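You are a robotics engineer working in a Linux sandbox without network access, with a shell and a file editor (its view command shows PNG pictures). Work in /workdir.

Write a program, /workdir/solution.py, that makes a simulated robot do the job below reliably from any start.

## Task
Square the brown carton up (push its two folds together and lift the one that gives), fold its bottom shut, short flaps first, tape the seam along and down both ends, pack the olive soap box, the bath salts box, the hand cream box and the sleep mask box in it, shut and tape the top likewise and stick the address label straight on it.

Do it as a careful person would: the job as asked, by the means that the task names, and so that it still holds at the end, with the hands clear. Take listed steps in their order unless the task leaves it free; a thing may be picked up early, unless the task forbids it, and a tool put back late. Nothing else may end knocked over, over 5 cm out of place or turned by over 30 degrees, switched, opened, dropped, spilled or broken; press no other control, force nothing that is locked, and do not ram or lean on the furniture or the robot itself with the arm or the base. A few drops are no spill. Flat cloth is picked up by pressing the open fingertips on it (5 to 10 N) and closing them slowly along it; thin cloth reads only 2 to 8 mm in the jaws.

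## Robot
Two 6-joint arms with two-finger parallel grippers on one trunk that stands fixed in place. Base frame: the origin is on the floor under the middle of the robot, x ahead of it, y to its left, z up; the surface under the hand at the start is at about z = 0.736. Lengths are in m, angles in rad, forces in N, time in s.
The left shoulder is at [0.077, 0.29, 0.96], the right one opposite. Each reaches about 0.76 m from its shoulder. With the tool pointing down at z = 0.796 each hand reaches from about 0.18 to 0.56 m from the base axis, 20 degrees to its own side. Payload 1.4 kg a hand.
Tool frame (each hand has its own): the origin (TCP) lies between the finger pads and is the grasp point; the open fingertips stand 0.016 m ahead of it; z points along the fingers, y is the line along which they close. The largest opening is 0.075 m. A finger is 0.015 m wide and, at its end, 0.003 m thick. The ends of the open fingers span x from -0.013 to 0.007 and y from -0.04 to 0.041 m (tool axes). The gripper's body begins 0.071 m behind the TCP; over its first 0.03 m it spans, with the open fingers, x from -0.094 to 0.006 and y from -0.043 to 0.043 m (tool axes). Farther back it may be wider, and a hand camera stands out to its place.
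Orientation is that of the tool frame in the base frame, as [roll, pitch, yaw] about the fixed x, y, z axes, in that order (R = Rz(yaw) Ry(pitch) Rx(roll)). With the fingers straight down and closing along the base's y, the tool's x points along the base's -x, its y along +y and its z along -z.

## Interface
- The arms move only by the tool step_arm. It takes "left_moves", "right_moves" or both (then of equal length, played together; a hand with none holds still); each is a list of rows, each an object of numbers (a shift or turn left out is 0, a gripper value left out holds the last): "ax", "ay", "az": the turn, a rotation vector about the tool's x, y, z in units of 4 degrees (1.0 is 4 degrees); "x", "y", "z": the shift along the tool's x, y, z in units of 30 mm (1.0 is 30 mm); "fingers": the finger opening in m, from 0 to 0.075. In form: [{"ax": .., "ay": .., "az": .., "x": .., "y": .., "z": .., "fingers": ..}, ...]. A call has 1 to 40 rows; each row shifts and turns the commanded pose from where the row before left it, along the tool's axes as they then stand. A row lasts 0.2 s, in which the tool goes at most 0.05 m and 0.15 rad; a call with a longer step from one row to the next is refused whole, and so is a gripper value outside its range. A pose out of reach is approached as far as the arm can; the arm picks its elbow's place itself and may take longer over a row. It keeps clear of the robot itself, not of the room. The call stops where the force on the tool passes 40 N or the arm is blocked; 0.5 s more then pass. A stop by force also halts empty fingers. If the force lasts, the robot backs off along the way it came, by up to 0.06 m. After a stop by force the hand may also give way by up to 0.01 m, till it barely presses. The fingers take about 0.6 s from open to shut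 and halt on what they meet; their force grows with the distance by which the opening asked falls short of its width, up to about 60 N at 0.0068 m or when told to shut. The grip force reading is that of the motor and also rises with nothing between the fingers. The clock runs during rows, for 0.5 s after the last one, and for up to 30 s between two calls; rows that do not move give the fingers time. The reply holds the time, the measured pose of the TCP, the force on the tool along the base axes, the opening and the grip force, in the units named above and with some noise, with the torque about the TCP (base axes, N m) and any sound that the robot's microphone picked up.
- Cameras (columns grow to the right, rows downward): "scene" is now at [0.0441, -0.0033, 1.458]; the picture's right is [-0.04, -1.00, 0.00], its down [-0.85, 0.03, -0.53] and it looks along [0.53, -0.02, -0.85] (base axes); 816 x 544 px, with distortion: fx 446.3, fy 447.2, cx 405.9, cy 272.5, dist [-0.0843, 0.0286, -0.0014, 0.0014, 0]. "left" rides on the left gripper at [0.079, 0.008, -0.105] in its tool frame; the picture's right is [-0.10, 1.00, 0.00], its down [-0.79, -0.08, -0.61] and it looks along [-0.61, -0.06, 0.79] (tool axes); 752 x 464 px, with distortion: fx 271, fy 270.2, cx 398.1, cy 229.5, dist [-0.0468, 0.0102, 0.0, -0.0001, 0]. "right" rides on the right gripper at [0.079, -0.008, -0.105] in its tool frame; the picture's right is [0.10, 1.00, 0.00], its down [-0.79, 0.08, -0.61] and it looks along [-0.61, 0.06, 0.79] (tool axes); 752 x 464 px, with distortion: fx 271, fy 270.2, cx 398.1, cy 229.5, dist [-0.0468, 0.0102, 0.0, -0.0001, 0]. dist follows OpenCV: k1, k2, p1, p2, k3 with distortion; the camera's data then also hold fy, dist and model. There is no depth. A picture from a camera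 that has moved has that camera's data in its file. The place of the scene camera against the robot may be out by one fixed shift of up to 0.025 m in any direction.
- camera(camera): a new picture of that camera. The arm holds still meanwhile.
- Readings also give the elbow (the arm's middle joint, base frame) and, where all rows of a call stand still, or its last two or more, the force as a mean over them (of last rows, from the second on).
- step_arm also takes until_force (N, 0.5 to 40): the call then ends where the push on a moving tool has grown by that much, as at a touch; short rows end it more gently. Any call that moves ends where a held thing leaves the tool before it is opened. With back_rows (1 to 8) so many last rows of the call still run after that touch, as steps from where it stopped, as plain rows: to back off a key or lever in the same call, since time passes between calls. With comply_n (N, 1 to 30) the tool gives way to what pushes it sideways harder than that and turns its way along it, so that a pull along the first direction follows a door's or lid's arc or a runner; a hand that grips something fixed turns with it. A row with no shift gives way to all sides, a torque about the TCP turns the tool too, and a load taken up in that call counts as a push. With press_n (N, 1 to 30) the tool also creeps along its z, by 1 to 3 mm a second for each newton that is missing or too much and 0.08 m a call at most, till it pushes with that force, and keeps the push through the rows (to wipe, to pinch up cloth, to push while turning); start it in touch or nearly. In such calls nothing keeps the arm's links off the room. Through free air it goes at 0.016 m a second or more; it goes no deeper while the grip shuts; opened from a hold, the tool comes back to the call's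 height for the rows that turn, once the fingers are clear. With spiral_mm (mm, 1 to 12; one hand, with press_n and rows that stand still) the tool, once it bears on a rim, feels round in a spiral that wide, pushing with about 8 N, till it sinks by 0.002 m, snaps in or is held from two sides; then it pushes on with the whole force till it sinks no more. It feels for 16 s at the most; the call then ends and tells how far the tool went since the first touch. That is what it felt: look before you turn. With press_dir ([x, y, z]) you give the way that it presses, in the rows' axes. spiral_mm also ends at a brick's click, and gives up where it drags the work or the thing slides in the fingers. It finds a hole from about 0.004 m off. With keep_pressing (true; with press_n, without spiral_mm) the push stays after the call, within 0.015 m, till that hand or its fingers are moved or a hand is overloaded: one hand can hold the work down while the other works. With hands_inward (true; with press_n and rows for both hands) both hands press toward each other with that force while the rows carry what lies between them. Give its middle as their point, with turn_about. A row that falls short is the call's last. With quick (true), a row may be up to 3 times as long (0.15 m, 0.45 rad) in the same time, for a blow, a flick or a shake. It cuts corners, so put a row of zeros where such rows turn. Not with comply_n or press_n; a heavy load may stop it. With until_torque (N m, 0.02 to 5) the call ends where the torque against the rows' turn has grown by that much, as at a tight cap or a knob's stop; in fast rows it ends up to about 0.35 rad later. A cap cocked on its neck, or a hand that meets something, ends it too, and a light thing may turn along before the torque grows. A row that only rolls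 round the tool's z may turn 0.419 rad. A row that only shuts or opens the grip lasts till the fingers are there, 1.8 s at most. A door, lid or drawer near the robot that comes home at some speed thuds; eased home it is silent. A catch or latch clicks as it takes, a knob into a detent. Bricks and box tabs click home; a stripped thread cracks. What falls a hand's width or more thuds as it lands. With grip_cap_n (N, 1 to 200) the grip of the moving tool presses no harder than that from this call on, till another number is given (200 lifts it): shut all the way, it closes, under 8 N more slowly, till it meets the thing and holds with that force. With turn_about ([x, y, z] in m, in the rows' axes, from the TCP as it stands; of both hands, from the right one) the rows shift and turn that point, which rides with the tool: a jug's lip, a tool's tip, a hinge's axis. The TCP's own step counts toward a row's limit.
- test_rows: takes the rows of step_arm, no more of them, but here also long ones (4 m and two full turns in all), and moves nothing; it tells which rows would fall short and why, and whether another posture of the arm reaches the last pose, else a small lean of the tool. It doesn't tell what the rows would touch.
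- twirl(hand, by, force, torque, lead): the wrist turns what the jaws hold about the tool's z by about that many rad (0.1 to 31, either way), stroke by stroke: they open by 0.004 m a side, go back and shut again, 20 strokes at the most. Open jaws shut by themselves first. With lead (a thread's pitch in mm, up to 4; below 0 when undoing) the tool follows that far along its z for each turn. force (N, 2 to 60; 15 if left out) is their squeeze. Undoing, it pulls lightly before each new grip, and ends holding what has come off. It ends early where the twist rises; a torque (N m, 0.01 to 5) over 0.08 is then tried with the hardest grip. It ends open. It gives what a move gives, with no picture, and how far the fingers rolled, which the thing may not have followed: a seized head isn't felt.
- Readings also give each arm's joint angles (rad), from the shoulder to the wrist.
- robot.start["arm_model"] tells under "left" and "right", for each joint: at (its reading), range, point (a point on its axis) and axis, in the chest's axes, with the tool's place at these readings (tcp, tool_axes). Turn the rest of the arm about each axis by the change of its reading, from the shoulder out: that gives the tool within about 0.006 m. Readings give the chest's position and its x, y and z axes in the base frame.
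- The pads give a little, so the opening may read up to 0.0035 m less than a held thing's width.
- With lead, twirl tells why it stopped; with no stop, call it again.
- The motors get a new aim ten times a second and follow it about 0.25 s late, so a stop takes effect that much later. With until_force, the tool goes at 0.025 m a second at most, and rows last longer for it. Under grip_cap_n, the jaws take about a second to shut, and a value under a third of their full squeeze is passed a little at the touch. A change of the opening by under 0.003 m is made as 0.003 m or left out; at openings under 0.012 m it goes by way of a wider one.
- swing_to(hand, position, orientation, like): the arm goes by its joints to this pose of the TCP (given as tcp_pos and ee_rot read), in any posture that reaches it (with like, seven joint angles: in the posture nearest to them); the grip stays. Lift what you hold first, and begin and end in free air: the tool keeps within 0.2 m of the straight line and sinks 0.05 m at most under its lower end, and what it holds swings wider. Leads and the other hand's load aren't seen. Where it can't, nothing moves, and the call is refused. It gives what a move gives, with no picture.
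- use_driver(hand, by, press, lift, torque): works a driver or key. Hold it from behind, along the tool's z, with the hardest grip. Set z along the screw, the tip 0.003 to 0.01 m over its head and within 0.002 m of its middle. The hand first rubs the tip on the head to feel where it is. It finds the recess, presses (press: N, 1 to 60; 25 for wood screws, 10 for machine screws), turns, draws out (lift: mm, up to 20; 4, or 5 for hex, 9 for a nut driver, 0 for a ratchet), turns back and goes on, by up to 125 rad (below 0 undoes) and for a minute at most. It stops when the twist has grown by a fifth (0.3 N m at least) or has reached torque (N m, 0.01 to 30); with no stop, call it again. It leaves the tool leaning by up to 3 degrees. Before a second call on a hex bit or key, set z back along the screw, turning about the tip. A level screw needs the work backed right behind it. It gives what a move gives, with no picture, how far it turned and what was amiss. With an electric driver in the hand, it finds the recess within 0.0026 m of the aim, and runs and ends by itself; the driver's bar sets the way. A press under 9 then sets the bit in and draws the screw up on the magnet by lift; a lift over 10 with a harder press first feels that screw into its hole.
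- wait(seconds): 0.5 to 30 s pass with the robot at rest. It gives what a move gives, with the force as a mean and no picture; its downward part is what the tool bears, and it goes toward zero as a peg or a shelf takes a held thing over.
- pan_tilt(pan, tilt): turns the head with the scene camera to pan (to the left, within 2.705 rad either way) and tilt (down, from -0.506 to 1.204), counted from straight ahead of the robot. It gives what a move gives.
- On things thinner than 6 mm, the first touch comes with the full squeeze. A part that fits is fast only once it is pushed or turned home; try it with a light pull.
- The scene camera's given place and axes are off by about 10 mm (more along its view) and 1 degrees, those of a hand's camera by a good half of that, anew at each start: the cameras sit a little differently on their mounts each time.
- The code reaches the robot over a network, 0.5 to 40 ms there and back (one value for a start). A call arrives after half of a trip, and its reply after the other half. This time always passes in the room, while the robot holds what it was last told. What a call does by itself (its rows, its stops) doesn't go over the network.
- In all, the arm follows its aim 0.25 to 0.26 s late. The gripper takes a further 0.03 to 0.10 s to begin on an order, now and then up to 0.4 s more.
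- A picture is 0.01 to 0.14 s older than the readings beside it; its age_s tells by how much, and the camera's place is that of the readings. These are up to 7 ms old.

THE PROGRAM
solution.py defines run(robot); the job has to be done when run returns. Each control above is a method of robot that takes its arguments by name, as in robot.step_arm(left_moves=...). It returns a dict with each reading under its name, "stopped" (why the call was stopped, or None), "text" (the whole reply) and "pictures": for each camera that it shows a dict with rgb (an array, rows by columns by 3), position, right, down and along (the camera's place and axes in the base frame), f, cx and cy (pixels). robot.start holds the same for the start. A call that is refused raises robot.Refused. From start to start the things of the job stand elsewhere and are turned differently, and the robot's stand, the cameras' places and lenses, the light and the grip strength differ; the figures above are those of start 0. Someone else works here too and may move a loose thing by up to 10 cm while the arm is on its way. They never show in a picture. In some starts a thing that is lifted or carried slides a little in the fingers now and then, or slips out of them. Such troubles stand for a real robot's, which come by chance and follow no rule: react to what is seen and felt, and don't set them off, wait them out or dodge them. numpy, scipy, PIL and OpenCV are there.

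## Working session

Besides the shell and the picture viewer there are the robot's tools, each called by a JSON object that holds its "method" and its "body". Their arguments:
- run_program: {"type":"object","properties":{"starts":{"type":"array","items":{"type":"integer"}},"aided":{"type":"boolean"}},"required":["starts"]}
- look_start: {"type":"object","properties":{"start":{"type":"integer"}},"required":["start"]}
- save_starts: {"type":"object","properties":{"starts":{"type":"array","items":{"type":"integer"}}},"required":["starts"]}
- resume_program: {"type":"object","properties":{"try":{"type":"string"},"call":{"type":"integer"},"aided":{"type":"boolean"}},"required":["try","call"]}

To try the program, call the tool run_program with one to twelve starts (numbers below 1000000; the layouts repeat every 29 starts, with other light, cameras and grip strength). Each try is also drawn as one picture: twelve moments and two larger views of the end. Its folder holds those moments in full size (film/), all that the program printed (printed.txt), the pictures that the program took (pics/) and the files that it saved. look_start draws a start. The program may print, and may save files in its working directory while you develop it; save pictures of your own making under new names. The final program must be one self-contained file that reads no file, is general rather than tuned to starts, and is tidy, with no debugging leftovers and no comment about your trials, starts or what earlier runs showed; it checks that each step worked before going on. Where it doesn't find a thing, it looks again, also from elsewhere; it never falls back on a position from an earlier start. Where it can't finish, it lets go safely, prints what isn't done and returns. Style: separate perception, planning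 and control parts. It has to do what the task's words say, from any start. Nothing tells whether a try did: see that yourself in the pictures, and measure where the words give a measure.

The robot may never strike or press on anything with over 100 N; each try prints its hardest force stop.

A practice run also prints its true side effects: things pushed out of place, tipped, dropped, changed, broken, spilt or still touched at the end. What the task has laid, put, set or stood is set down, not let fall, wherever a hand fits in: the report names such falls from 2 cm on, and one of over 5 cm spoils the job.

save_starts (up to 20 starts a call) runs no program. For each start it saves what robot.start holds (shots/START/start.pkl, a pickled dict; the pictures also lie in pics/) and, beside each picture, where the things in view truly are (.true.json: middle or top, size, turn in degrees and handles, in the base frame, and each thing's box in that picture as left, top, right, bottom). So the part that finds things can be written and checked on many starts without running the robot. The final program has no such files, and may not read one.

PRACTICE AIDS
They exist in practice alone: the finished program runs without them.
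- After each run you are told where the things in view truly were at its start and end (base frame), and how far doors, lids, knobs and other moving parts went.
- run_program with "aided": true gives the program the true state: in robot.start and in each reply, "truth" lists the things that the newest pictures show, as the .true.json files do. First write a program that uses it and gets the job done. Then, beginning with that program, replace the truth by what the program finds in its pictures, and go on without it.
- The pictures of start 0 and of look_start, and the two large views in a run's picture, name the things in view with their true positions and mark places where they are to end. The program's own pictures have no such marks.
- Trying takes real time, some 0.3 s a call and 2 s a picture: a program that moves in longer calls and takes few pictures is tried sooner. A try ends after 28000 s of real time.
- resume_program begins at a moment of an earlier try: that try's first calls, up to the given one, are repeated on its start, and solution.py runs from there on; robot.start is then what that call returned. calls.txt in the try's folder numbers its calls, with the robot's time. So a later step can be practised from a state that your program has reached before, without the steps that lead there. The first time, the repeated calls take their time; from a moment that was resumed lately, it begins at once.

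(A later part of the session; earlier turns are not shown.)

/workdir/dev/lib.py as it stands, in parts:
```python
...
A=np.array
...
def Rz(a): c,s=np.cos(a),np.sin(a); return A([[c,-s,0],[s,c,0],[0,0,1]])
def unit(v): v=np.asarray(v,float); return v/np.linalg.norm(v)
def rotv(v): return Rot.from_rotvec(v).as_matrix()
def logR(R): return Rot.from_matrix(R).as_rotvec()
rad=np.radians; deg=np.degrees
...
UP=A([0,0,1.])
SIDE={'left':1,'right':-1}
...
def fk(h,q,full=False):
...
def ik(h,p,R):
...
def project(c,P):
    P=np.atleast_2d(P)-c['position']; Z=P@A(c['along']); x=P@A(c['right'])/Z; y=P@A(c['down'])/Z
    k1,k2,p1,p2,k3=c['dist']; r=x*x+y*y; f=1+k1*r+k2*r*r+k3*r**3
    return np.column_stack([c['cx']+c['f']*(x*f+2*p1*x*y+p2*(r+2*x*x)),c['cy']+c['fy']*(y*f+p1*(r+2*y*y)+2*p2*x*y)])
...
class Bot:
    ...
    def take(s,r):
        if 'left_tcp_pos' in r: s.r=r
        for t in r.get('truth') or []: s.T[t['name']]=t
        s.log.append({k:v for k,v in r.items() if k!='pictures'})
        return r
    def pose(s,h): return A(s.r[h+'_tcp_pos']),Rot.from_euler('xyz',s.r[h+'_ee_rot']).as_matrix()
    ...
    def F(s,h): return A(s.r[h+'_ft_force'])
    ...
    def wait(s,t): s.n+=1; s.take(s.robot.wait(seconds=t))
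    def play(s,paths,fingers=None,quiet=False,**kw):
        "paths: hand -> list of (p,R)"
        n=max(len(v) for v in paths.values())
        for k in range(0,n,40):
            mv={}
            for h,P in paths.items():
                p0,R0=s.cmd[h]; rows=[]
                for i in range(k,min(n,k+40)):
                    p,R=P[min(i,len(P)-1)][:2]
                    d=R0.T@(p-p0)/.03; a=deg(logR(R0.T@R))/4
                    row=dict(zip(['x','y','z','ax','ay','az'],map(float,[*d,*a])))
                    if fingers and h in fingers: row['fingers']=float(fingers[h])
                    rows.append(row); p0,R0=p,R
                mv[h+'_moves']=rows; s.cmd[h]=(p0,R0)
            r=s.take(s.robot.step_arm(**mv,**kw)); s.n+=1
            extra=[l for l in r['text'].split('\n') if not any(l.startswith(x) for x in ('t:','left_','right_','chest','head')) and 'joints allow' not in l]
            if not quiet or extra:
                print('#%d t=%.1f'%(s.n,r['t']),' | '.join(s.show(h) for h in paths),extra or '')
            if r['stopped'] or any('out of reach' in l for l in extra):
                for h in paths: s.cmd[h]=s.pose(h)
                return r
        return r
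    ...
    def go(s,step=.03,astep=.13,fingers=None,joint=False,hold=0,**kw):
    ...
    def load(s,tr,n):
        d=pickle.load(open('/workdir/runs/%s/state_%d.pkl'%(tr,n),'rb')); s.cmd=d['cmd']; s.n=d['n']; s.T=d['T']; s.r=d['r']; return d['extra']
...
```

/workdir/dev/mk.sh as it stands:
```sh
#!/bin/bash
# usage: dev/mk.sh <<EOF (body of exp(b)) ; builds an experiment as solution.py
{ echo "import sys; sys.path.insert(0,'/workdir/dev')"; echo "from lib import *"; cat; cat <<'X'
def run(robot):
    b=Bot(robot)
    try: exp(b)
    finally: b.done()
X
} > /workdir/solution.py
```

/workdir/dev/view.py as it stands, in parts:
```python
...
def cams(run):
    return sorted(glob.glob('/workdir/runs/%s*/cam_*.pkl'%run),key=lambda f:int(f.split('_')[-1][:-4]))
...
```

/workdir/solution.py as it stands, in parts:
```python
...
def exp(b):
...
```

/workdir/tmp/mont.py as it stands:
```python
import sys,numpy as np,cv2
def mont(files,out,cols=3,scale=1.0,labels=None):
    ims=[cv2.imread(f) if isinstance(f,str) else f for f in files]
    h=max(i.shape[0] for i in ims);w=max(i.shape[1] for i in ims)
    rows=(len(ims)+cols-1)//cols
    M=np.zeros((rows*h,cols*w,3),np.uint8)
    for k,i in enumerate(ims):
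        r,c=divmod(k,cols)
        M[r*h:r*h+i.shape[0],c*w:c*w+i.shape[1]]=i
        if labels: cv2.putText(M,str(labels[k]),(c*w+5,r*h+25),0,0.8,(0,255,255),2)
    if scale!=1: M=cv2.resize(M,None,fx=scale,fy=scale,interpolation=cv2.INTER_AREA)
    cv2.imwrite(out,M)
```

```bash
cd /workdir; cut -c1-330 runs/007_start0/printed.txt | head -5; echo; cut -c1-330 runs/007_start7/printed.txt | head -8; python3 dev/view.py 007_start7 -c 8 -z 0.3 -s 0:56; cat runs/007_start7/pics/*scene.json | tr '}' '\n' | cut -c1-170
```

```text
#105 t=110.3 l p[ 0.2908 -0.1565  0.9089] e[ -33.4 -188.7    7.8] a[-82.9  70.1  21.9] F[-0.8 -3.1  0.4] w0.0 ["left hand out of reach, approached as far as the arm can: row 6 (row 6: the arm would meet the robot's body; short by 0.007 m and 0.087 rad)"]
#107 t=111.0 l p[ 0.2908 -0.1566  0.9089] e[-126.1 -251.3   -9.8] a[-99.9 120.1  38.1] F[-0.9 -2.   2.3] w0.0 ["left hand out of reach, approached as far as the arm can: row 1 (row 1: the arm would meet the robot's body; short by 0.014 m and 0.122 rad)"]
#109 t=111.8 l p[ 0.2946 -0.1545  0.9085] e[  74.6 -604.5  -91.5] a[-61.5 -45.7  -5.1] F[-0.8 -3.   1.2] w0.0 ["left hand out of reach, approached as far as the arm can: row 1 (row 1: the arm would meet the robot's body; short by 0.022 m and 0.07 rad)"]

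{"position": [0.0412, -0.0053, 1.4554], "right": [-0.0616, -0.9981, 0.0], "down": [-0.8607, 0.0531, -0.5064], "along": [0.5054, -0.0312, -0.8623], "f": 409.0, "cx": 405.9
{"position": [0.0382, -0.0356, 1.4591], "right": [-0.3898, -0.9209, 0.0], "down": [-0.7743, 0.3278, -0.5413], "along": [0.4985, -0.211, -0.8408], "f": 409.0, "cx": 405.9,
{"position": [0.0454, -0.0, 1.4591], "right": [-0.0003, -1.0, 0.0], "down": [-0.8408, 0.0002, -0.5414], "along": [0.5414, -0.0001, -0.8408], "f": 409.0, "cx": 405.9, "cy"
{"position": [0.0177, -0.0655, 1.4591], "right": [-0.7167, -0.6974, 0.0], "down": [-0.5863, 0.6026, -0.5414], "along": [0.3776, -0.388, -0.8408], "f": 409.0, "cx": 405.9,
{"position": [0.0606, -0.0449, 1.4904], "right": [-0.3882, -0.9216, 0.0], "down": [-0.5926, 0.2496, -0.7659], "along": [0.7058, -0.2973, -0.643], "f": 409.0, "cx": 405.9,
{"position": [0.0188, -0.0273, 1.4427], "right": [-0.3881, -0.9216, 0.0], "down": [-0.8591, 0.3618, -0.3621], "along": [0.3337, -0.1405, -0.9321], "f": 409.0, "cx": 405.9
```

View /workdir/tmp/m0.png

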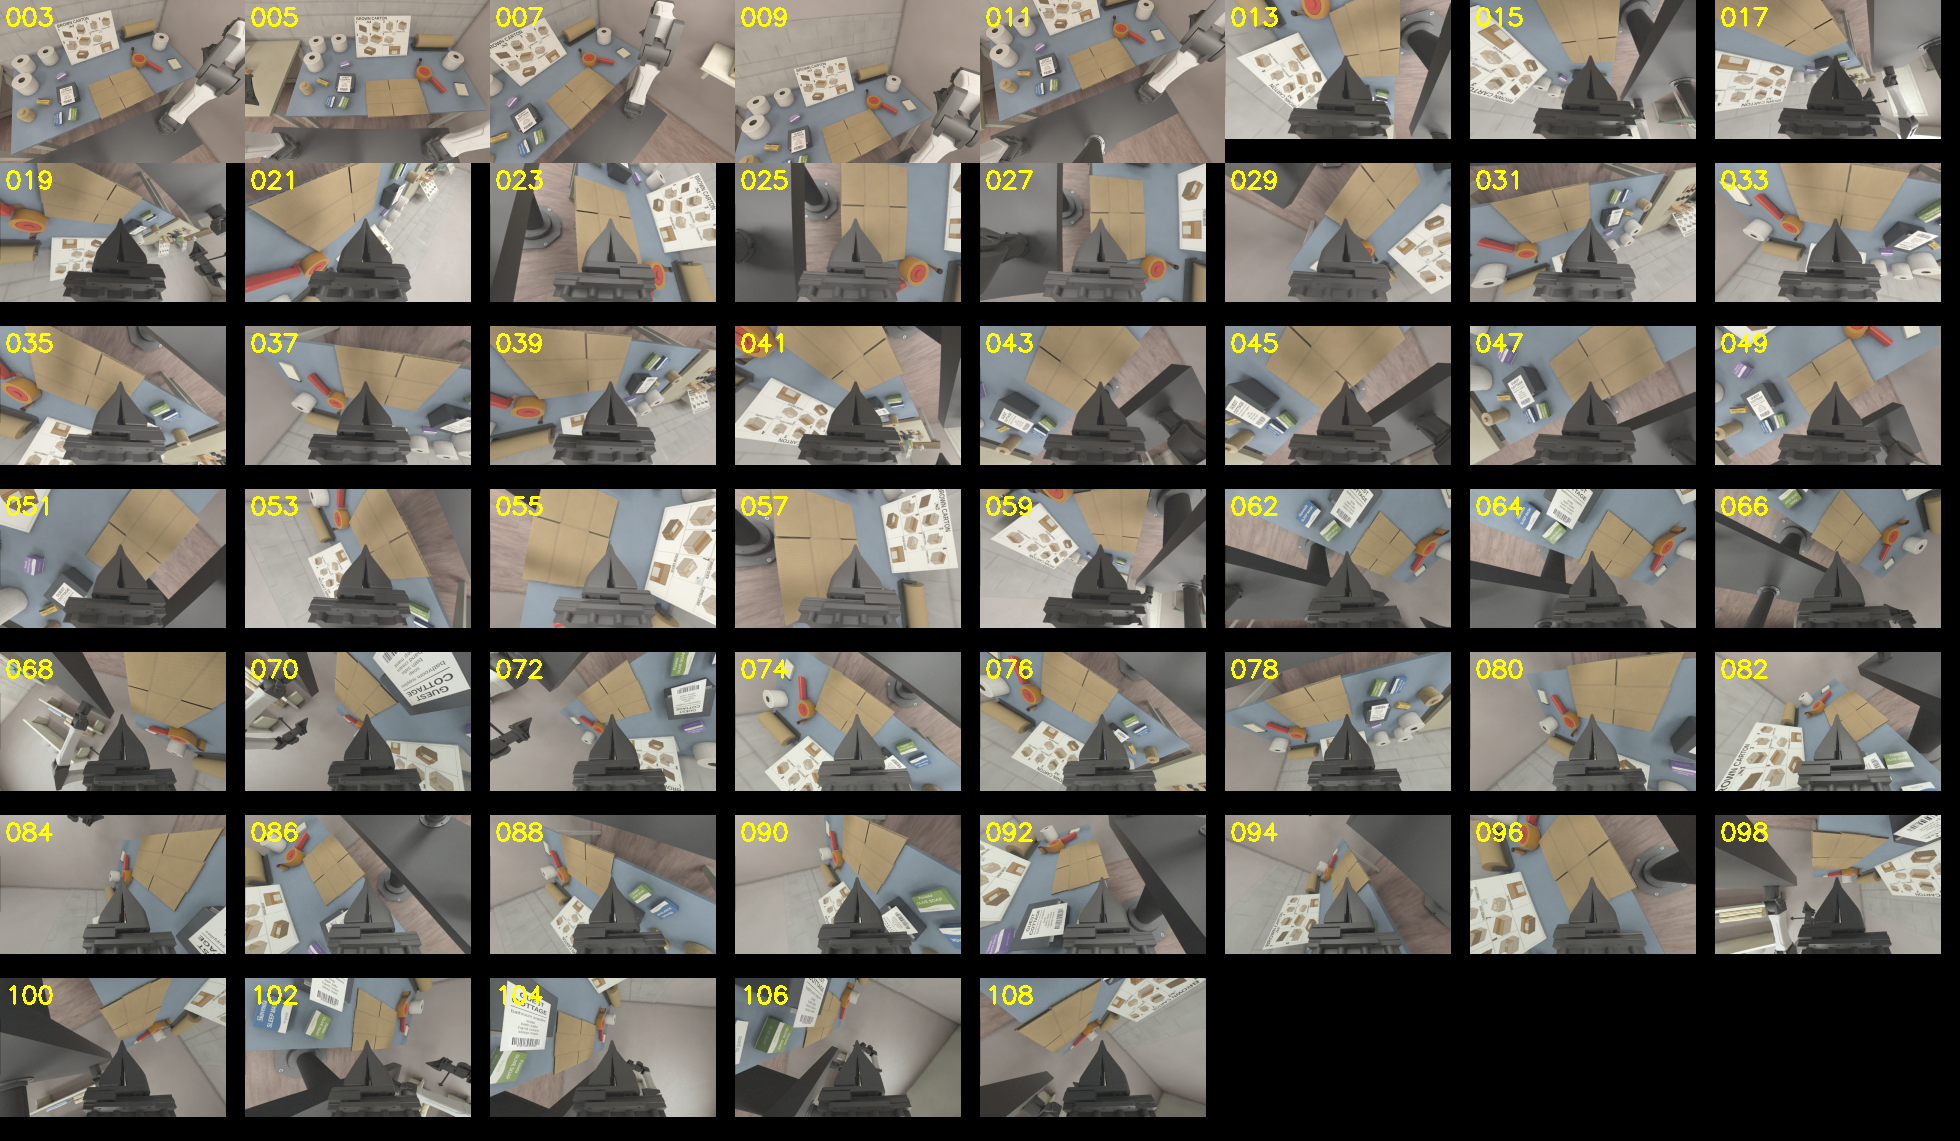

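```bash
cd /workdir; cat >> dev/view.py <<'E'
E
cat > dev/vis.py <<'E'
from lib import *
from view import cams,load,mont
def ortho(c,O,U,V,w,h,res):
    u,v=np.meshgrid(np.arange(w)*res,np.arange(h)*res)
    P=A(O)+u.reshape(-1,1)*A(U)+v.reshape(-1,1)*A(V)
    uv=project(c,P).reshape(h,w,2).astype(np.float32)
    return cv2.remap(c['rgb'][:,:,::-1].copy(),uv[...,0],uv[...,1],cv2.INTER_CUBIC)
def bright(im,g=.7): return (255*(im/255.)**g).astype(np.uint8)
def bgr(c,g=.75): return bright(c['rgb'][:,:,::-1],g).copy()
def cam(run,n): return load(__import__('glob').glob('/workdir/runs/%s*/cam_%03d.pkl'%(run,n))[0])
def out(im,name='m0'): cv2.imwrite('/workdir/tmp/%s.png'%name,im)
E
cat > tmp/t.py <<'E'
import sys;sys.path.insert(0,'dev')
from vis import *
d=Rz(rad(-87))@[1,0,0];e=np.cross(UP,d);C=A([.39,-.135,.755])+.08*d
ims=[]
for n in [3,57]:
    c=cam('007_start7',n)
    ims.append(bright(ortho(c,C-d*.225+e*.16,d,-e,900,640,.0005)))
c=cam('007_start7',41);ims.append(cv2.resize(bgr(c)[0:213,250:550],None,fx=3,fy=3,interpolation=cv2.INTER_CUBIC))
c=cam('006',9);ims.append(cv2.resize(bgr(c)[0:320,330:752],None,fx=2,fy=2,interpolation=cv2.INTER_CUBIC))
mont(ims,'tmp/m0.png',2)
T={}
for f in cams('007_start7'):
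    for t in load(f)['truth']: T[t['name']]=t
for k,t in T.items():
    if 'carton' in k and 'centre' in t:
        f=lambda p:np.round([(A(p)-C)@d,(A(p)-C)@e,p[2]-.742],4)
        print(k,f(t['centre']),f(t['pivot']) if 'pivot' in t else '')
E
python3 tmp/t.py
```

```text
brown carton [-0.08   0.     0.002] 
brown carton back bottom flap [ 0.0804 -0.0925  0.012 ] [ 0.0805 -0.0515  0.012 ]
brown carton back wall [ 0.0802 -0.0004  0.012 ] [ 0.1903 -0.0011  0.01  ]
brown carton back top flap [0.081  0.0907 0.012 ] [0.0808 0.0497 0.012 ]
brown carton front bottom flap [-0.0798 -0.0911  0.002 ] [-0.0797 -0.0511  0.002 ]
brown carton left wall [-0.1101 -0.0004  0.009 ] [-0.03   -0.0006  0.01  ]
brown carton front top flap [-0.0792  0.0911  0.002 ] [-0.0794  0.05    0.002 ]
brown carton left bottom flap [-0.1096 -0.0876  0.009 ] [-0.1095 -0.0465  0.009 ]
brown carton left top flap [-0.1095  0.0877  0.009 ] [-0.1096  0.0466  0.009 ]
brown carton right bottom flap [ 0.1097 -0.088   0.005 ] [ 0.1097 -0.048   0.005 ]
brown carton right wall [ 0.1102 -0.001   0.005 ] [ 0.0301 -0.0008  0.004 ]
brown carton right top flap [0.1108 0.0861 0.005 ] [0.1107 0.0461 0.005 ]
```

View /workdir/tmp/m0.png

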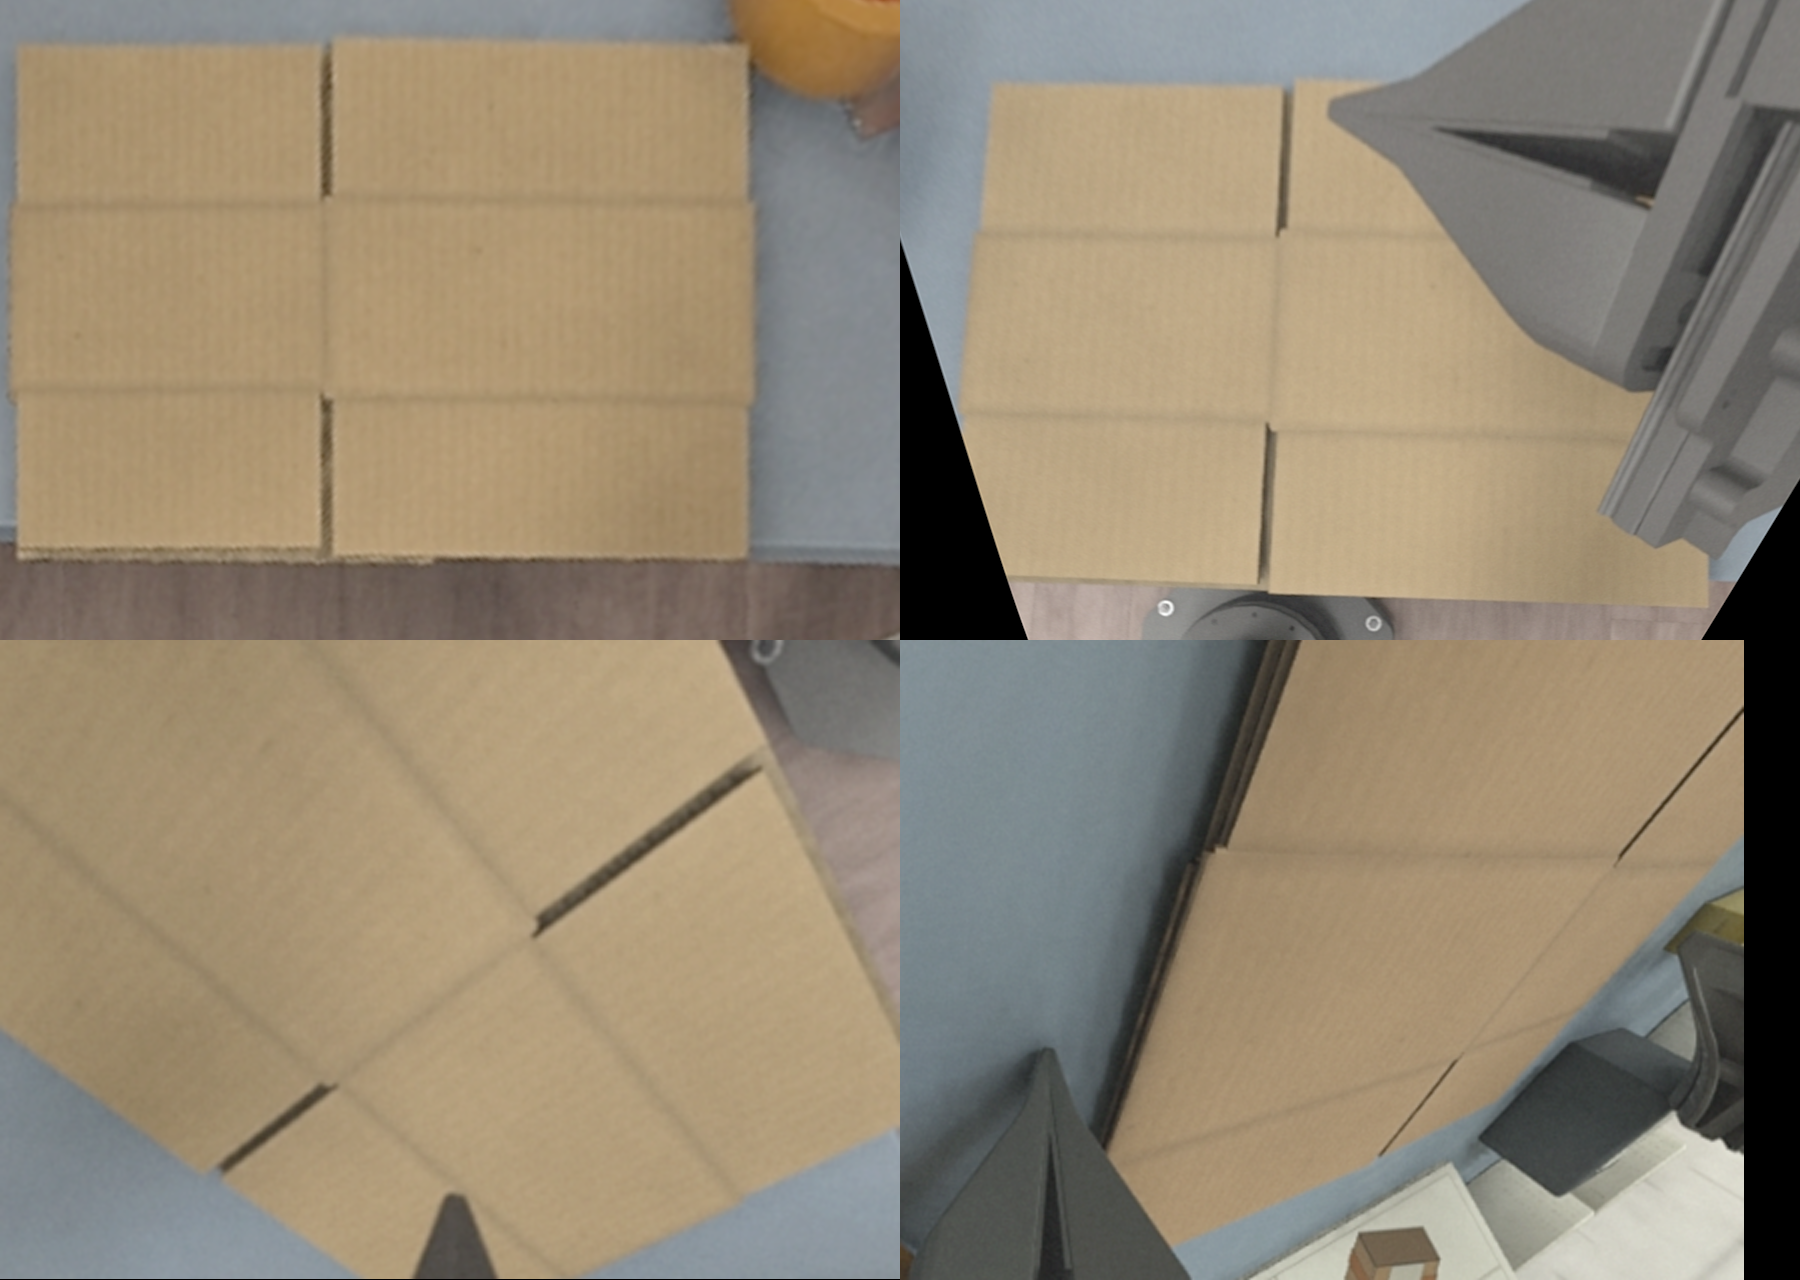

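```bash
cd /workdir; cat > dev/flatfit.py <<'E'
from vis import *
from scipy.optimize import least_squares
def ztop(x): return np.where(x<-.03,.008+(x+.19)/.16*.0056,.0136)
def outline(step=.008):
    segs=[]
    for s in (1,-1):
        segs+=[((-.187,.1275*s),(-.033,.1275*s),(0,s)),((-.027,.1315*s),(.187,.1315*s),(0,s)),
               ((-.187,.05*s),(-.187,.1275*s),(-1,0)),((.187,.054*s),(.187,.1315*s),(1,0))]
    segs+=[((-.19,-.046),(-.19,.046),(-1,0)),((.19,-.05),(.19,.05),(1,0))]
    P=[];N=[];K=[]
    for s in (1,-1): segs.append(((-.03,.055*s),(-.03,.122*s),(2,0)))
    for a,b,n in segs:
        a,b=A(a),A(b);m=int(np.linalg.norm(b-a)/step)
        for t in (np.arange(m)+.5)/m:
            p=a+(b-a)*t;P.append([*p,ztop(p[0])]);N.append([*unit(n),0]);K.append(n[0]==2)
    return A(P),A(N),A(K)
OP,ON,OK=outline()
def moved(c,x):
    Q=rotv(x[3:6]);d=dict(c);d['position']=A(c['position'])+x[:3]
    for k in('right','down','along'): d[k]=Q@c[k]
    return d
def handmask(c):
    m=np.ones(c['rgb'].shape[:2],np.uint8)
    if c['name']!='scene':
        o=0 if c['name']=='left' else 6
        cv2.fillPoly(m,[A([[375,170],[420,170],[490,300],[500,345],[590,360],[590,464],[200,464],[200,360],[290,345],[300,290]])+[o,0]],0)
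    m[:3]=m[-3:]=0;m[:,:3]=m[:,-3:]=0
    return m
def samp(im,uv): return cv2.remap(im,uv[...,0].astype(np.float32),uv[...,1].astype(np.float32),cv2.INTER_LINEAR,borderValue=0)
def fit(c,O,Rc,dbg=False):
    P=O+OP@Rc.T;N=ON@Rc.T;L=np.log(cv2.GaussianBlur(c['rgb'].astype(np.float32),(0,0),.6)+6);M=handmask(c).astype(np.float32)
    g=np.mgrid[-.14:.15:.02,-.08:.09:.02].reshape(2,-1).T;I=O+np.column_stack([g,np.full(len(g),.013)])@Rc.T
    uv=project(c,I)[None];v=samp(L,uv)[0][samp(M,uv)[0]>.99];v=v[v[:,0]-v[:,2]>.25]
    if len(v)<10: return None
    col=np.median(v,0);D=L-col;lum=D.mean(2);ch=np.linalg.norm(D-lum[...,None],axis=2)
    dist=np.sqrt((ch/.09)**2+(lum/.35)**2);p=np.exp(-.5*dist**2).astype(np.float32)
    lin=cv2.GaussianBlur(c['rgb'].astype(np.float32),(0,0),.5)
    x=np.zeros(6)
    for it,Ls in enumerate([50,50,35,20,10,5,3,3]):
        cc=moved(c,x);uv=project(cc,P);n=project(cc,P+N*.002)-uv;t=project(cc,P+np.cross(N,UP)*.002)-uv
        t/=np.linalg.norm(t,axis=1)[:,None];nn=np.column_stack([-t[:,1],t[:,0]]);n=nn*np.sign((nn*n).sum(1))[:,None]
        w=6 if Ls>5 else 1.5;st=1 if Ls>5 else .25;s=np.arange(-Ls-w,Ls+w+.01,st);G=uv[:,None]+n[:,None]*s[None,:,None];k=int(w/st)
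        m=samp(M,G)>.99
        if Ls>5: f=samp(p,G)
        else:
            cl=samp(lin,G);ins=cl[:,:4].mean(1);f=-np.linalg.norm(cl-ins[:,None],axis=2)/40
        cs=np.cumsum(np.pad(f,((0,0),(1,0))),1);j=np.arange(k,len(s)-k)
        sc=((cs[:,j]-cs[:,j-k])-(cs[:,j+k+1]-cs[:,j+1]))/k
        if Ls<=5:
            ff=samp(lin,G).mean(2);sc2=(ff[:,j-k]+ff[:,j+k]-2*ff[:,j])/60;sc[OK]=sc2[OK]
        else: sc[OK]=0
        sc*=m[:,j-k]&m[:,j+k]&m[:,j];b=sc.argmax(1);ok=(sc.max(1)>.3)&((P-cc['position'])@cc['along']>.05)
        if Ls<=5: ok&=(b>0)&(b<len(j)-1)
        T=uv+n*s[j[b]][:,None]
        def res(x): return ((project(moved(c,x),P[ok])-T[ok])*n[ok]).sum(1)
        sg=max(Ls/8,.4)
        r=least_squares(lambda x:np.r_[res(x)/sg,x/[.02,.02,.02,.06,.06,.06]*.5],x,loss='cauchy',x_scale=.01);x=r.x
    e=res(x);inl=np.abs(e)<1
    J=r.jac[:ok.sum()][inl];cov=np.linalg.inv(J.T@J+np.eye(6)*1e-3)*8
    if dbg:
        im=bgr(c)
        for u in project(c,P): cv2.circle(im,tuple(np.clip(u,-1e4,1e4).astype(int)),1,(255,0,0),-1)
        for u,i in zip(T[ok],inl): cv2.circle(im,tuple(u.astype(int)),2,(0,255,0) if i else (0,0,255),-1)
        return x,cov,inl.sum(),im
    return x,cov,inl.sum(),dict(P=P[ok][inl],T=T[ok][inl],n=n[ok][inl])
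def truthframe(run):
    T={t['name']:t for t in load(cams(run)[0])['truth']}
    for f in cams(run):
        for t in load(f)['truth']: T[t['name']]=t
    a=A(T['brown carton left wall']['centre']);b=A(T['brown carton back wall']['centre']);d=b-a;d[2]=0;d=unit(d)
    O=a+d*.11;O[2]=T['brown carton']['foot_top_z'][0]
    return O,np.column_stack([d,np.cross(UP,d),UP])
if __name__=='__main__':
    import sys
    for run in sys.argv[1:]:
        O,Rc=truthframe(run);R=[];ims=[]
        for f in cams(run):
            c=load(f);r=fit(c,O,Rc)
            if r is None: continue
            x,cov,n,obs=r;c.pop('rgb');c.pop('truth');R.append((c,x,cov,n,obs))
            if c['name']=='scene' or len(R)%4==0: print(f[-7:-4],c['name'][0],n,np.round(x[:3]*1000,1),np.round(deg(x[3:]),2),np.round(np.sqrt(np.diag(cov))[:3]*1000,1))
        pickle.dump(R,open('/workdir/tmp/fit_%s.pkl'%run,'wb'))
E
cd dev; time python3 flatfit.py 007_start0 007_start7
```

```text
003 s 163 [ -7.1   4.8 -16. ] [0.28 0.14 0.57] [3.2 5.8 3.4]
005 s 165 [ -8.4   9.3 -16.9] [0.17 0.24 0.54] [3.  5.5 3.5]
007 s 165 [ -7.7   0.5 -16.3] [ 0.31 -0.02  0.57] [3.  5.8 3. ]
009 s 165 [ -2.3   3.8 -13.3] [0.15 0.18 0.62] [3.4 7.2 3.6]
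011 s 165 [-11.    6.4 -17.6] [0.29 0.09 0.52] [2.9 5.6 3.6]
017 r 131 [-10.7  -8.5   1.7] [ 0.29 -1.18  2.21] [1.8 3.7 1.5]
025 r 116 [ -8.9 -10.    0.5] [ 0.46 -1.61  2.22] [1.4 3.1 1.3]
033 r 128 [3.  1.7 4.3] [0.91 0.92 1.95] [3.7 3.5 0.7]
041 r 117 [ 2.9 -9.2  1.3] [ 0.5  -2.85  1.68] [2.4 1.1 1.4]
049 r 98 [-6.9 -3.3 10.2] [ 0.49 -2.27  1.88] [4.1 8.1 3.4]
057 r 93 [-8.  -9.   3.5] [0.25 0.86 1.11] [1.5 3.1 1.6]
066 l 146 [ 4.7 -6.4  0.3] [ 0.27 -2.19 -0.86] [1.8 0.8 2.1]
074 l 109 [ 7.7 -0.6 -8.6] [ 2.45 -1.1  -3.35] [2.9 6.7 3.3]
082 l 100 [ 5.3  0.5 -9.6] [-0.02 -0.97 -3.1 ] [2.6 2.2 1.4]
090 l 162 [ 0.5 -2.9 -6.1] [ 3.2   0.74 -4.05] [2.2 0.8 1.8]
098 l 110 [ 7.4 -1.8 -3.8] [ 2.63 -1.71 -1.95] [1.8 1.1 3.2]
106 l 90 [  9.9   4.3 -12.6] [ 5.49 -2.63 -0.8 ] [0.4 1.1 1. ]
003 s 151 [-15.8  -9.5   7.1] [-1.71  0.03 -0.01] [4.5 6.  4.7]
005 s 150 [-13.1  -9.    5.8] [-1.6  -0.6  -0.05] [4.9 6.1 5.1]
007 s 150 [-18.7  -9.    7.4] [-1.59  0.61  0.07] [4.3 5.9 4.2]
009 s 151 [-17.7  -7.7   5.6] [-1.69 -0.07 -0.39] [4.7 7.5 4.7]
011 s 154 [-15.9  -9.9   6.8] [-1.72 -0.05  0.26] [4.1 5.9 4.8]
017 r 111 [6.8 5.3 2.3] [ 0.82 -3.97  1.3 ] [1.4 1.7 2. ]
025 r 103 [ -6.6 -15.7  -2.7] [ 1.08 -3.77  1.5 ] [4.9 1.7 4. ]
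033 r 102 [ 4.  -1.6  0.4] [ 1.98 -0.43  1.97] [1.1 2.3 1. ]
041 r 92 [ 6.8  1.7 -1.7] [ 2.09 -1.64  2.  ] [2.8 1.6 1.8]
049 r 109 [-13.3   5.   -8.2] [ 2.29 -0.38  2.05] [4.2 3.7 0.8]
057 r 92 [-10.  -12.9  -5.1] [ 0.48 -3.53  1.89] [1.8 1.7 0.9]
066 l 119 [  3.5  13.9 -12.6] [1.69 1.59 2.09] [5.  2.  2.2]
074 l 101 [ 9.9  0.1 -6.9] [1.65 2.12 2.33] [2.3 4.1 2.6]
082 l 88 [11.8 -4.4  3.3] [0.75 3.83 0.68] [6.5 1.6 8.7]
090 l 86 [13.2 -1.4  2.3] [0.29 4.15 0.59] [1.4 0.9 4.3]
098 l 131 [-7.4  3.8 -6.9] [1.47 3.52 1.11] [1.1 1.  1.4]
106 l 88 [-39.4  65.9 -53.4] [-4.14  3.94  3.81] [5.3 3.4 1.8]
real	0m6.303s
user	0m5.861s
sys	0m0.588s
```

```bash
cd /workdir; cat > dev/ident.py <<'E'
from flatfit import *
def torques(h,q):
    p,R,P,Ax=fk(h,q,True)
    ms=[(1,1.24,(P[1]+P[2])/2),(2,.85,(P[2]+P[3])/2),(3,.46,P[3]+.7*(P[4]-P[3])),(4,.35,P[4]+R[:,2]*.03),(5,.51,P[4]+R[:,2]*.085),(5,.0,p+R@CAMP[h])]
    return A([sum(np.dot(np.cross(c-P[j],[0,0,-9.81*m]),Ax[j]) for k,m,c in ms if k>=j) for j in range(6)])
def data(run,h):
    R=pickle.load(open('/workdir/tmp/fit_%s.pkl'%run,'rb'));D=[];qp=None
    for c,x,cov,n,obs in R:
        if c['name']!=h: continue
        q=ik(h,*c['pose'][h]); 
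        if q is None: q=c['q'][h]
        dq=q-qp if qp is not None else q*0; qp=q
        if n<85 or np.abs(x[:3]).max()>.03: continue
        p,Rt=fk(h,q);Rcam=np.column_stack([c['right'],c['down'],c['along']])
        D.append(dict(q=q,dq=dq,tau=torques(h,q),mp=Rt.T@(A(c['position'])-p),mR=Rt.T@Rcam,cp=A(c['position'])+x[:3],cR=rotv(x[3:])@Rcam,W=np.linalg.inv(np.linalg.cholesky(cov/4+np.diag([.0003]*3+[.001]*3)**2))))
    return D
def model(h,d,v,terms):
    q=d['q']+v[6:12];k=12
    for t in terms:
        f={'tau':d['tau']/[1,5,5,1,1,1],'sgn':np.tanh(d['tau']/.1),'dir':np.tanh(d['dq']/.03),'q':d['q']-[0,0,1.5,0,1.57,0],'sin':np.sin(d['q']),'cos':np.cos(d['q']),'s2':np.sin(2*d['q']),'c2':np.cos(2*d['q'])}[t]
        q=q+v[k:k+6]*f;k+=6
    p,R=fk(h,q)
    return np.r_[p+R@(d['mp']+v[:3])-d['cp'],logR(R@rotv(v[3:6])@d['mR']@d['cR'].T)]
if __name__=='__main__':
  import sys
  for run in sys.argv[1:]:
    for h in SIDE:
        D=data(run,h);print(run,h,len(D),'mount',D[0]['mp'],np.std([d['mp'] for d in D],0))
        for terms in [[],['tau'],['sgn'],['dir'],['q'],['sin','cos'],['tau','sgn'],['tau','dir'],['tau','q'],['tau','sgn','dir'],['tau','sin','cos']]:
            n=12+6*len(terms);pr=np.r_[[.005]*3,[.015]*3,[.04]*6,[.03]*(n-12)]
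            r=least_squares(lambda v:np.r_[np.concatenate([d['W']@model(h,d,v,terms) for d in D]),v/pr],np.zeros(n),loss='soft_l1',x_scale=.01,max_nfev=12)
            E=A([model(h,d,r.x,terms) for d in D])
            print('  ',terms,'cost %.0f'%r.cost,'mm',np.round(np.median(np.abs(E[:,:3]),0)*1480,1),'deg',np.round(deg(np.median(np.abs(E[:,3:]),0))*1.48,2))
            if terms in(['tau','sgn','dir'],): print('      ',np.round(r.x[:3]*1000,1),np.round(deg(r.x[3:6]),2),'\n',np.round(deg(r.x[6:]).reshape(-1,6),2))
E
cd dev; time python3 ident.py 007_start0 007_start7
```

```text
007_start0 left 23 mount [ 0.0791  0.0078 -0.1031] [0.0002 0.0002 0.0001]
   [] cost 267 mm [2.4 2.1 2.4] deg [0.21 0.23 0.32]
   ['tau'] cost 243 mm [2.8 2.  2.8] deg [0.23 0.25 0.25]
   ['sgn'] cost 267 mm [2.5 2.2 2.5] deg [0.19 0.3  0.29]
   ['dir'] cost 236 mm [2.  1.7 2.6] deg [0.18 0.22 0.19]
   ['q'] cost 243 mm [2.  2.  2.4] deg [0.23 0.26 0.12]
   ['sin', 'cos'] cost 232 mm [1.9 1.5 2.6] deg [0.25 0.28 0.18]
   ['tau', 'sgn'] cost 232 mm [2.9 2.2 2.8] deg [0.28 0.21 0.31]
   ['tau', 'dir'] cost 212 mm [2.1 1.7 2.8] deg [0.28 0.26 0.19]
   ['tau', 'q'] cost 231 mm [2.5 1.6 2.6] deg [0.22 0.23 0.17]
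   ['tau', 'sgn', 'dir'] cost 208 mm [2.8 1.7 3.1] deg [0.21 0.28 0.17]
       [-4.7 -4.4  5.4] [-0.01  0.06  2.28] 
 [[-0.26  0.27 -0.53  1.9   0.68 -2.3 ]
 [ 0.    0.17  0.2   0.54 -0.58 -0.  ]
 [-0.    0.26 -0.53  0.36  0.22 -0.  ]
 [-0.15  0.    0.05 -0.01 -0.03 -0.09]]
   ['tau', 'sin', 'cos'] cost 201 mm [2.1 1.6 1.7] deg [0.23 0.2  0.21]
007_start0 right 23 mount [ 0.078  -0.0076 -0.1044] [0.0002 0.0001 0.0001]
   [] cost 206 mm [2.1 3.2 2.5] deg [0.53 0.36 0.17]
   ['tau'] cost 170 mm [1.6 2.7 1.9] deg [0.51 0.37 0.18]
   ['sgn'] cost 195 mm [2.  2.8 2.6] deg [0.48 0.47 0.19]
   ['dir'] cost 163 mm [1.8 3.1 2.3] deg [0.55 0.4  0.18]
   ['q'] cost 190 mm [1.8 3.  1.6] deg [0.52 0.33 0.22]
   ['sin', 'cos'] cost 176 mm [1.2 2.8 1.3] deg [0.52 0.25 0.22]
   ['tau', 'sgn'] cost 166 mm [1.5 2.8 2.1] deg [0.5  0.37 0.19]
   ['tau', 'dir'] cost 143 mm [2.1 2.7 2.1] deg [0.43 0.39 0.2 ]
   ['tau', 'q'] cost 177 mm [1.6 2.7 1.9] deg [0.57 0.44 0.28]
   ['tau', 'sgn', 'dir'] cost 145 mm [2.2 2.9 2.3] deg [0.47 0.46 0.17]
       [ 6.1 -4.2 -5.6] [ 0.43 -0.47 -1.18] 
 [[-0.41 -0.39  0.2  -0.77 -1.4  -1.24]
 [ 0.    0.31  0.21  0.17 -0.2  -0.  ]
 [-0.   -0.39  0.2   0.08  0.04 -0.  ]
 [-0.16  0.01 -0.04 -0.07 -0.05 -0.11]]
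   ['tau', 'sin', 'cos'] cost 164 mm [1.4 2.8 2. ] deg [0.49 0.28 0.27]
007_start7 left 22 mount [ 0.0794  0.0077 -0.103 ] [0.0002 0.0001 0.0002]
   [] cost 293 mm [4.3 2.8 2. ] deg [0.24 0.37 0.43]
   ['tau'] cost 249 mm [4.7 1.9 1.5] deg [0.29 0.35 0.43]
   ['sgn'] cost 277 mm [4.9 2.5 1.9] deg [0.24 0.38 0.44]
   ['dir'] cost 227 mm [3.6 2.4 1.7] deg [0.26 0.19 0.3 ]
   ['q'] cost 243 mm [2.7 2.1 2.1] deg [0.25 0.33 0.33]
   ['sin', 'cos'] cost 232 mm [3.3 1.7 1.6] deg [0.28 0.18 0.34]
   ['tau', 'sgn'] cost 248 mm [4.8 1.9 1.4] deg [0.25 0.32 0.43]
   ['tau', 'dir'] cost 201 mm [3.5 1.5 1.8] deg [0.24 0.22 0.36]
   ['tau', 'q'] cost 221 mm [3.3 2.1 1.5] deg [0.24 0.22 0.38]
   ['tau', 'sgn', 'dir'] cost 201 mm [3.6 1.6 1.7] deg [0.25 0.24 0.37]
       [ 1.9 -3.6  3.8] [ 0.31 -0.02 -0.29] 
 [[-0.74  0.41 -0.38  1.79  0.1   1.3 ]
 [ 0.    0.05  0.22  0.55 -0.21 -0.  ]
 [ 0.    0.34 -0.32  0.24  0.08  0.  ]
 [-0.23 -0.06 -0.11 -0.05 -0.11 -0.1 ]]
   ['tau', 'sin', 'cos'] cost 213 mm [3.9 1.6 1.9] deg [0.25 0.23 0.36]
007_start7 right 22 mount [ 0.0782 -0.0076 -0.1042] [0.0001 0.0001 0.0001]
   [] cost 258 mm [3.2 2.8 1.6] deg [0.39 0.37 0.17]
   ['tau'] cost 157 mm [2.1 3.6 1.3] deg [0.42 0.29 0.2 ]
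   ['sgn'] cost 216 mm [2.8 3.3 1.7] deg [0.31 0.38 0.19]
   ['dir'] cost 225 mm [2.5 2.6 2.1] deg [0.31 0.36 0.18]
   ['q'] cost 195 mm [2.3 2.7 1.8] deg [0.3  0.28 0.16]
   ['sin', 'cos'] cost 183 mm [2.3 2.7 1.5] deg [0.32 0.31 0.18]
   ['tau', 'sgn'] cost 153 mm [2.5 3.9 1.3] deg [0.41 0.3  0.19]
   ['tau', 'dir'] cost 155 mm [2.7 3.3 1.4] deg [0.29 0.34 0.17]
   ['tau', 'q'] cost 165 mm [2.3 3.1 1. ] deg [0.31 0.37 0.18]
   ['tau', 'sgn', 'dir'] cost 138 mm [2.1 3.8 1.1] deg [0.34 0.34 0.14]
       [-9.4 -1.  -4.1] [ 0.34  0.01 -1.04] 
 [[-0.49 -1.2   0.61 -2.79 -2.16 -1.15]
 [-0.    1.06  1.17  0.22  0.47 -0.  ]
 [-0.   -1.19  0.6   0.09  0.06  0.  ]
 [-0.12 -0.04  0.01 -0.06 -0.01 -0.04]]
   ['tau', 'sin', 'cos'] cost 148 mm [2.5 3.5 1.1] deg [0.39 0.3  0.15]
real	0m26.831s
user	0m26.949s
sys	0m0.064s
```

```bash
cd /workdir; cat > tmp/t.py <<'E'
import sys;sys.path.insert(0,'dev')
from ident import *
O,Rc=truthframe('006')
for n,h in [(8,'left'),(9,'right')]:
    c=cam('006',n);x,cov,k,im=fit(c,O,Rc,True);print(h,k,x[:3]*1000,deg(x[3:]),np.sqrt(np.diag(cov))[:3]*1000)
    p,R=c['pose'][h];Q=rotv(x[3:]);tip=p+R@[0,0,.016];print('tip read',tip,'by cam',A(c['position'])+x[:3]+Q@(tip-c['position']),c['q'][h],torques(h,c['q'][h]))
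    D=data('007_start0',h);terms=['tau'];n=18;pr=np.r_[[.005]*3,[.015]*3,[.04]*6,[.01]*(n-12)]
    v=least_squares(lambda v:np.r_[np.concatenate([d['W']@model(h,d,v,terms) for d in D]),v/pr],np.zeros(n),loss='soft_l1',x_scale=.01,max_nfev=12).x
    q=c['q'][h];p2,R2=fk(h,q+v[6:12]+v[12:18]*torques(h,q)/[1,5,5,1,1,1]);print('model tip',p2+R2@[0,0,.016],deg(v[6:]))
ims=[]
for s in [0,1,2,3]:
  for h in SIDE:
    d=pickle.load(open('shots/%d/start.pkl'%s,'rb'));c=d['pictures'][h];p=A(d[h+'_tcp_pos']);R=Rot.from_euler('xyz',d[h+'_ee_rot']).as_matrix()
    im=cv2.resize(bgr(c)[170:290,290:540],None,fx=2,fy=2,interpolation=cv2.INTER_CUBIC)
    for y in(-.0375,.0375):
        for x in (-.005,0,.005):
            u=(project(c,p+R@[x,y,.016])[0]-[290,170]+.25)*2;cv2.circle(im,tuple(u.astype(int)),2,(0,255,0),-1)
    ims.append(im)
mont(ims,'tmp/m0.png',4)
E
python3 tmp/t.py
```

```text
left 96 [ 0.1376 24.1967  1.1113] [ 1.3544 -0.0027 -3.2116] [1.6108 0.4828 1.2707]
tip read [ 0.4662 -0.0423  0.7553] by cam [ 0.4621 -0.0191  0.7547] [0.536 1.375 0.506 1.112 1.15  0.319] [ 0.     11.5934  4.5058  0.1984  0.2134 -0.    ]
model tip [ 0.4613 -0.0318  0.7488] [-0.2296  0.8182 -1.3235  2.2948  0.7553 -4.1217  0.      0.0822  0.3839  0.4799 -0.3581  0.    ]
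right 68 [ 6.1633 16.2222 -1.5417] [ 0.4079 -2.7304  2.4755] [6.7442 1.4465 1.777 ]
tip read [ 0.3697 -0.4564  0.735 ] by cam [ 0.3789 -0.4353  0.7383] [-0.639  0.874  1.604  0.824  1.14  -0.438] [ 0.      8.7201  3.1787 -0.2137  0.2178  0.    ]
model tip [ 0.3718 -0.4568  0.7358] [-0.4114 -1.0677  0.4764 -0.9166 -1.3778 -1.3659 -0.      0.3765  0.4092  0.6662 -0.1205  0.    ]
```

View /workdir/tmp/m0.png

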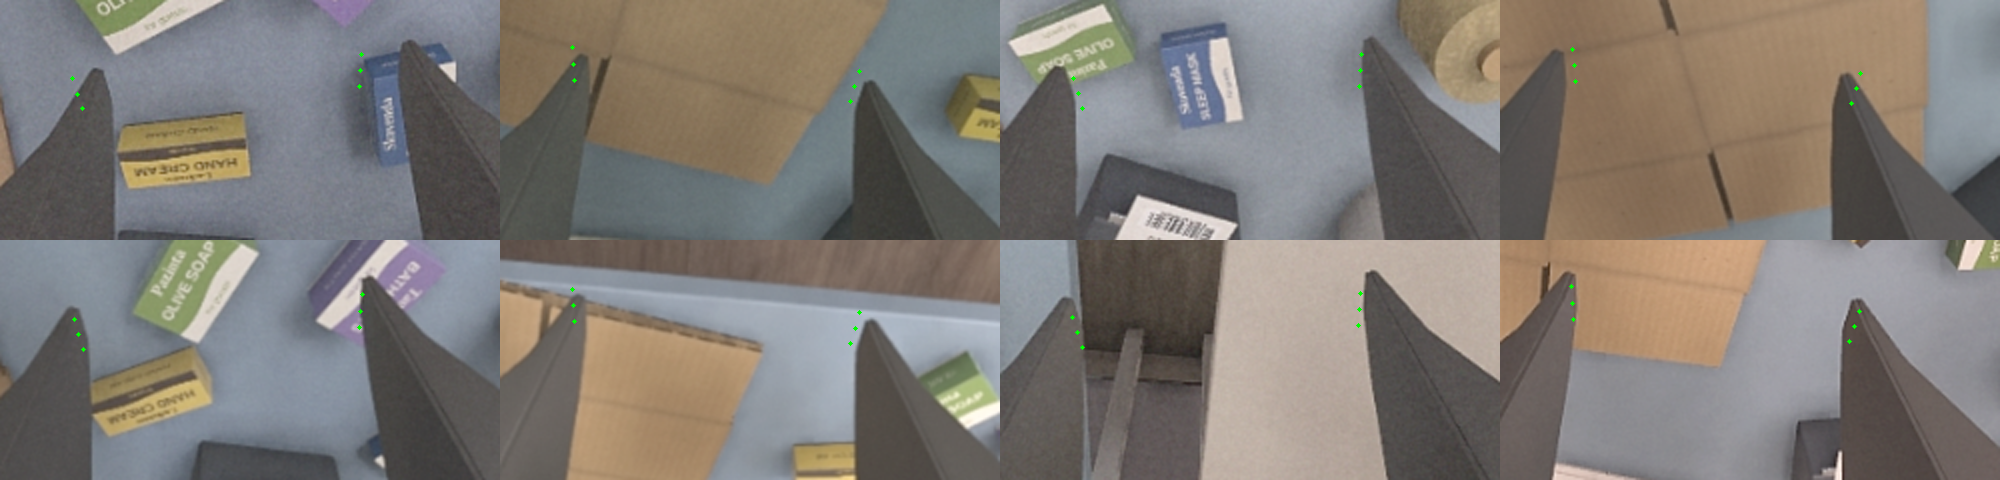

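```bash
cd /workdir; python3 - <<'E'
s=open('dev/lib.py').read()
s=s.replace("            r=s.take(s.robot.step_arm(**mv,**kw)); s.n+=1\n","            r=s.take(s.robot.step_arm(**mv,**kw)); s.n+=1; s.log[-1]['cmd']=dict(s.cmd)\n")
open('dev/lib.py','w').write(s)
E
dev/mk.sh <<'E'
def exp(b):
    rng=np.random.default_rng(0)
    for q0 in [A([-.2,.1,1.7,1.0,1.57,0]),A([-.1,.9,1.1,.3,1.3,.5])]:
        q0=q0.copy()
        b.go(left=fk('left',q0),right=fk('right',q0),joint=True,quiet=True)
        for s in [1,-1,1,-1]:
          for st in [.04,.004]:
            q0=q0+s*.12*A([1,-1,1,-1,1,1])*(.5 if st<.01 else 1)
            b.go(left=fk('left',q0),right=fk('right',q0),joint=True,quiet=True,step=st)
            print(s,st,*[np.round((ik(h,*b.pose(h))-q0)*1000) for h in SIDE],b.F('left'),b.F('right'))
        b.wait(3); print('wait',*[np.round((ik(h,*b.pose(h))-q0)*1000) for h in SIDE])
        for k in range(6):
            q0=q0+.008*A([1,-1,1,-1,1,1])
            b.go(left=fk('left',q0),right=fk('right',q0),joint=True,quiet=True)
            print('small',*[np.round((ik(h,*b.pose(h))-q0)*1000) for h in SIDE])
E
```

```text
(no output)
```

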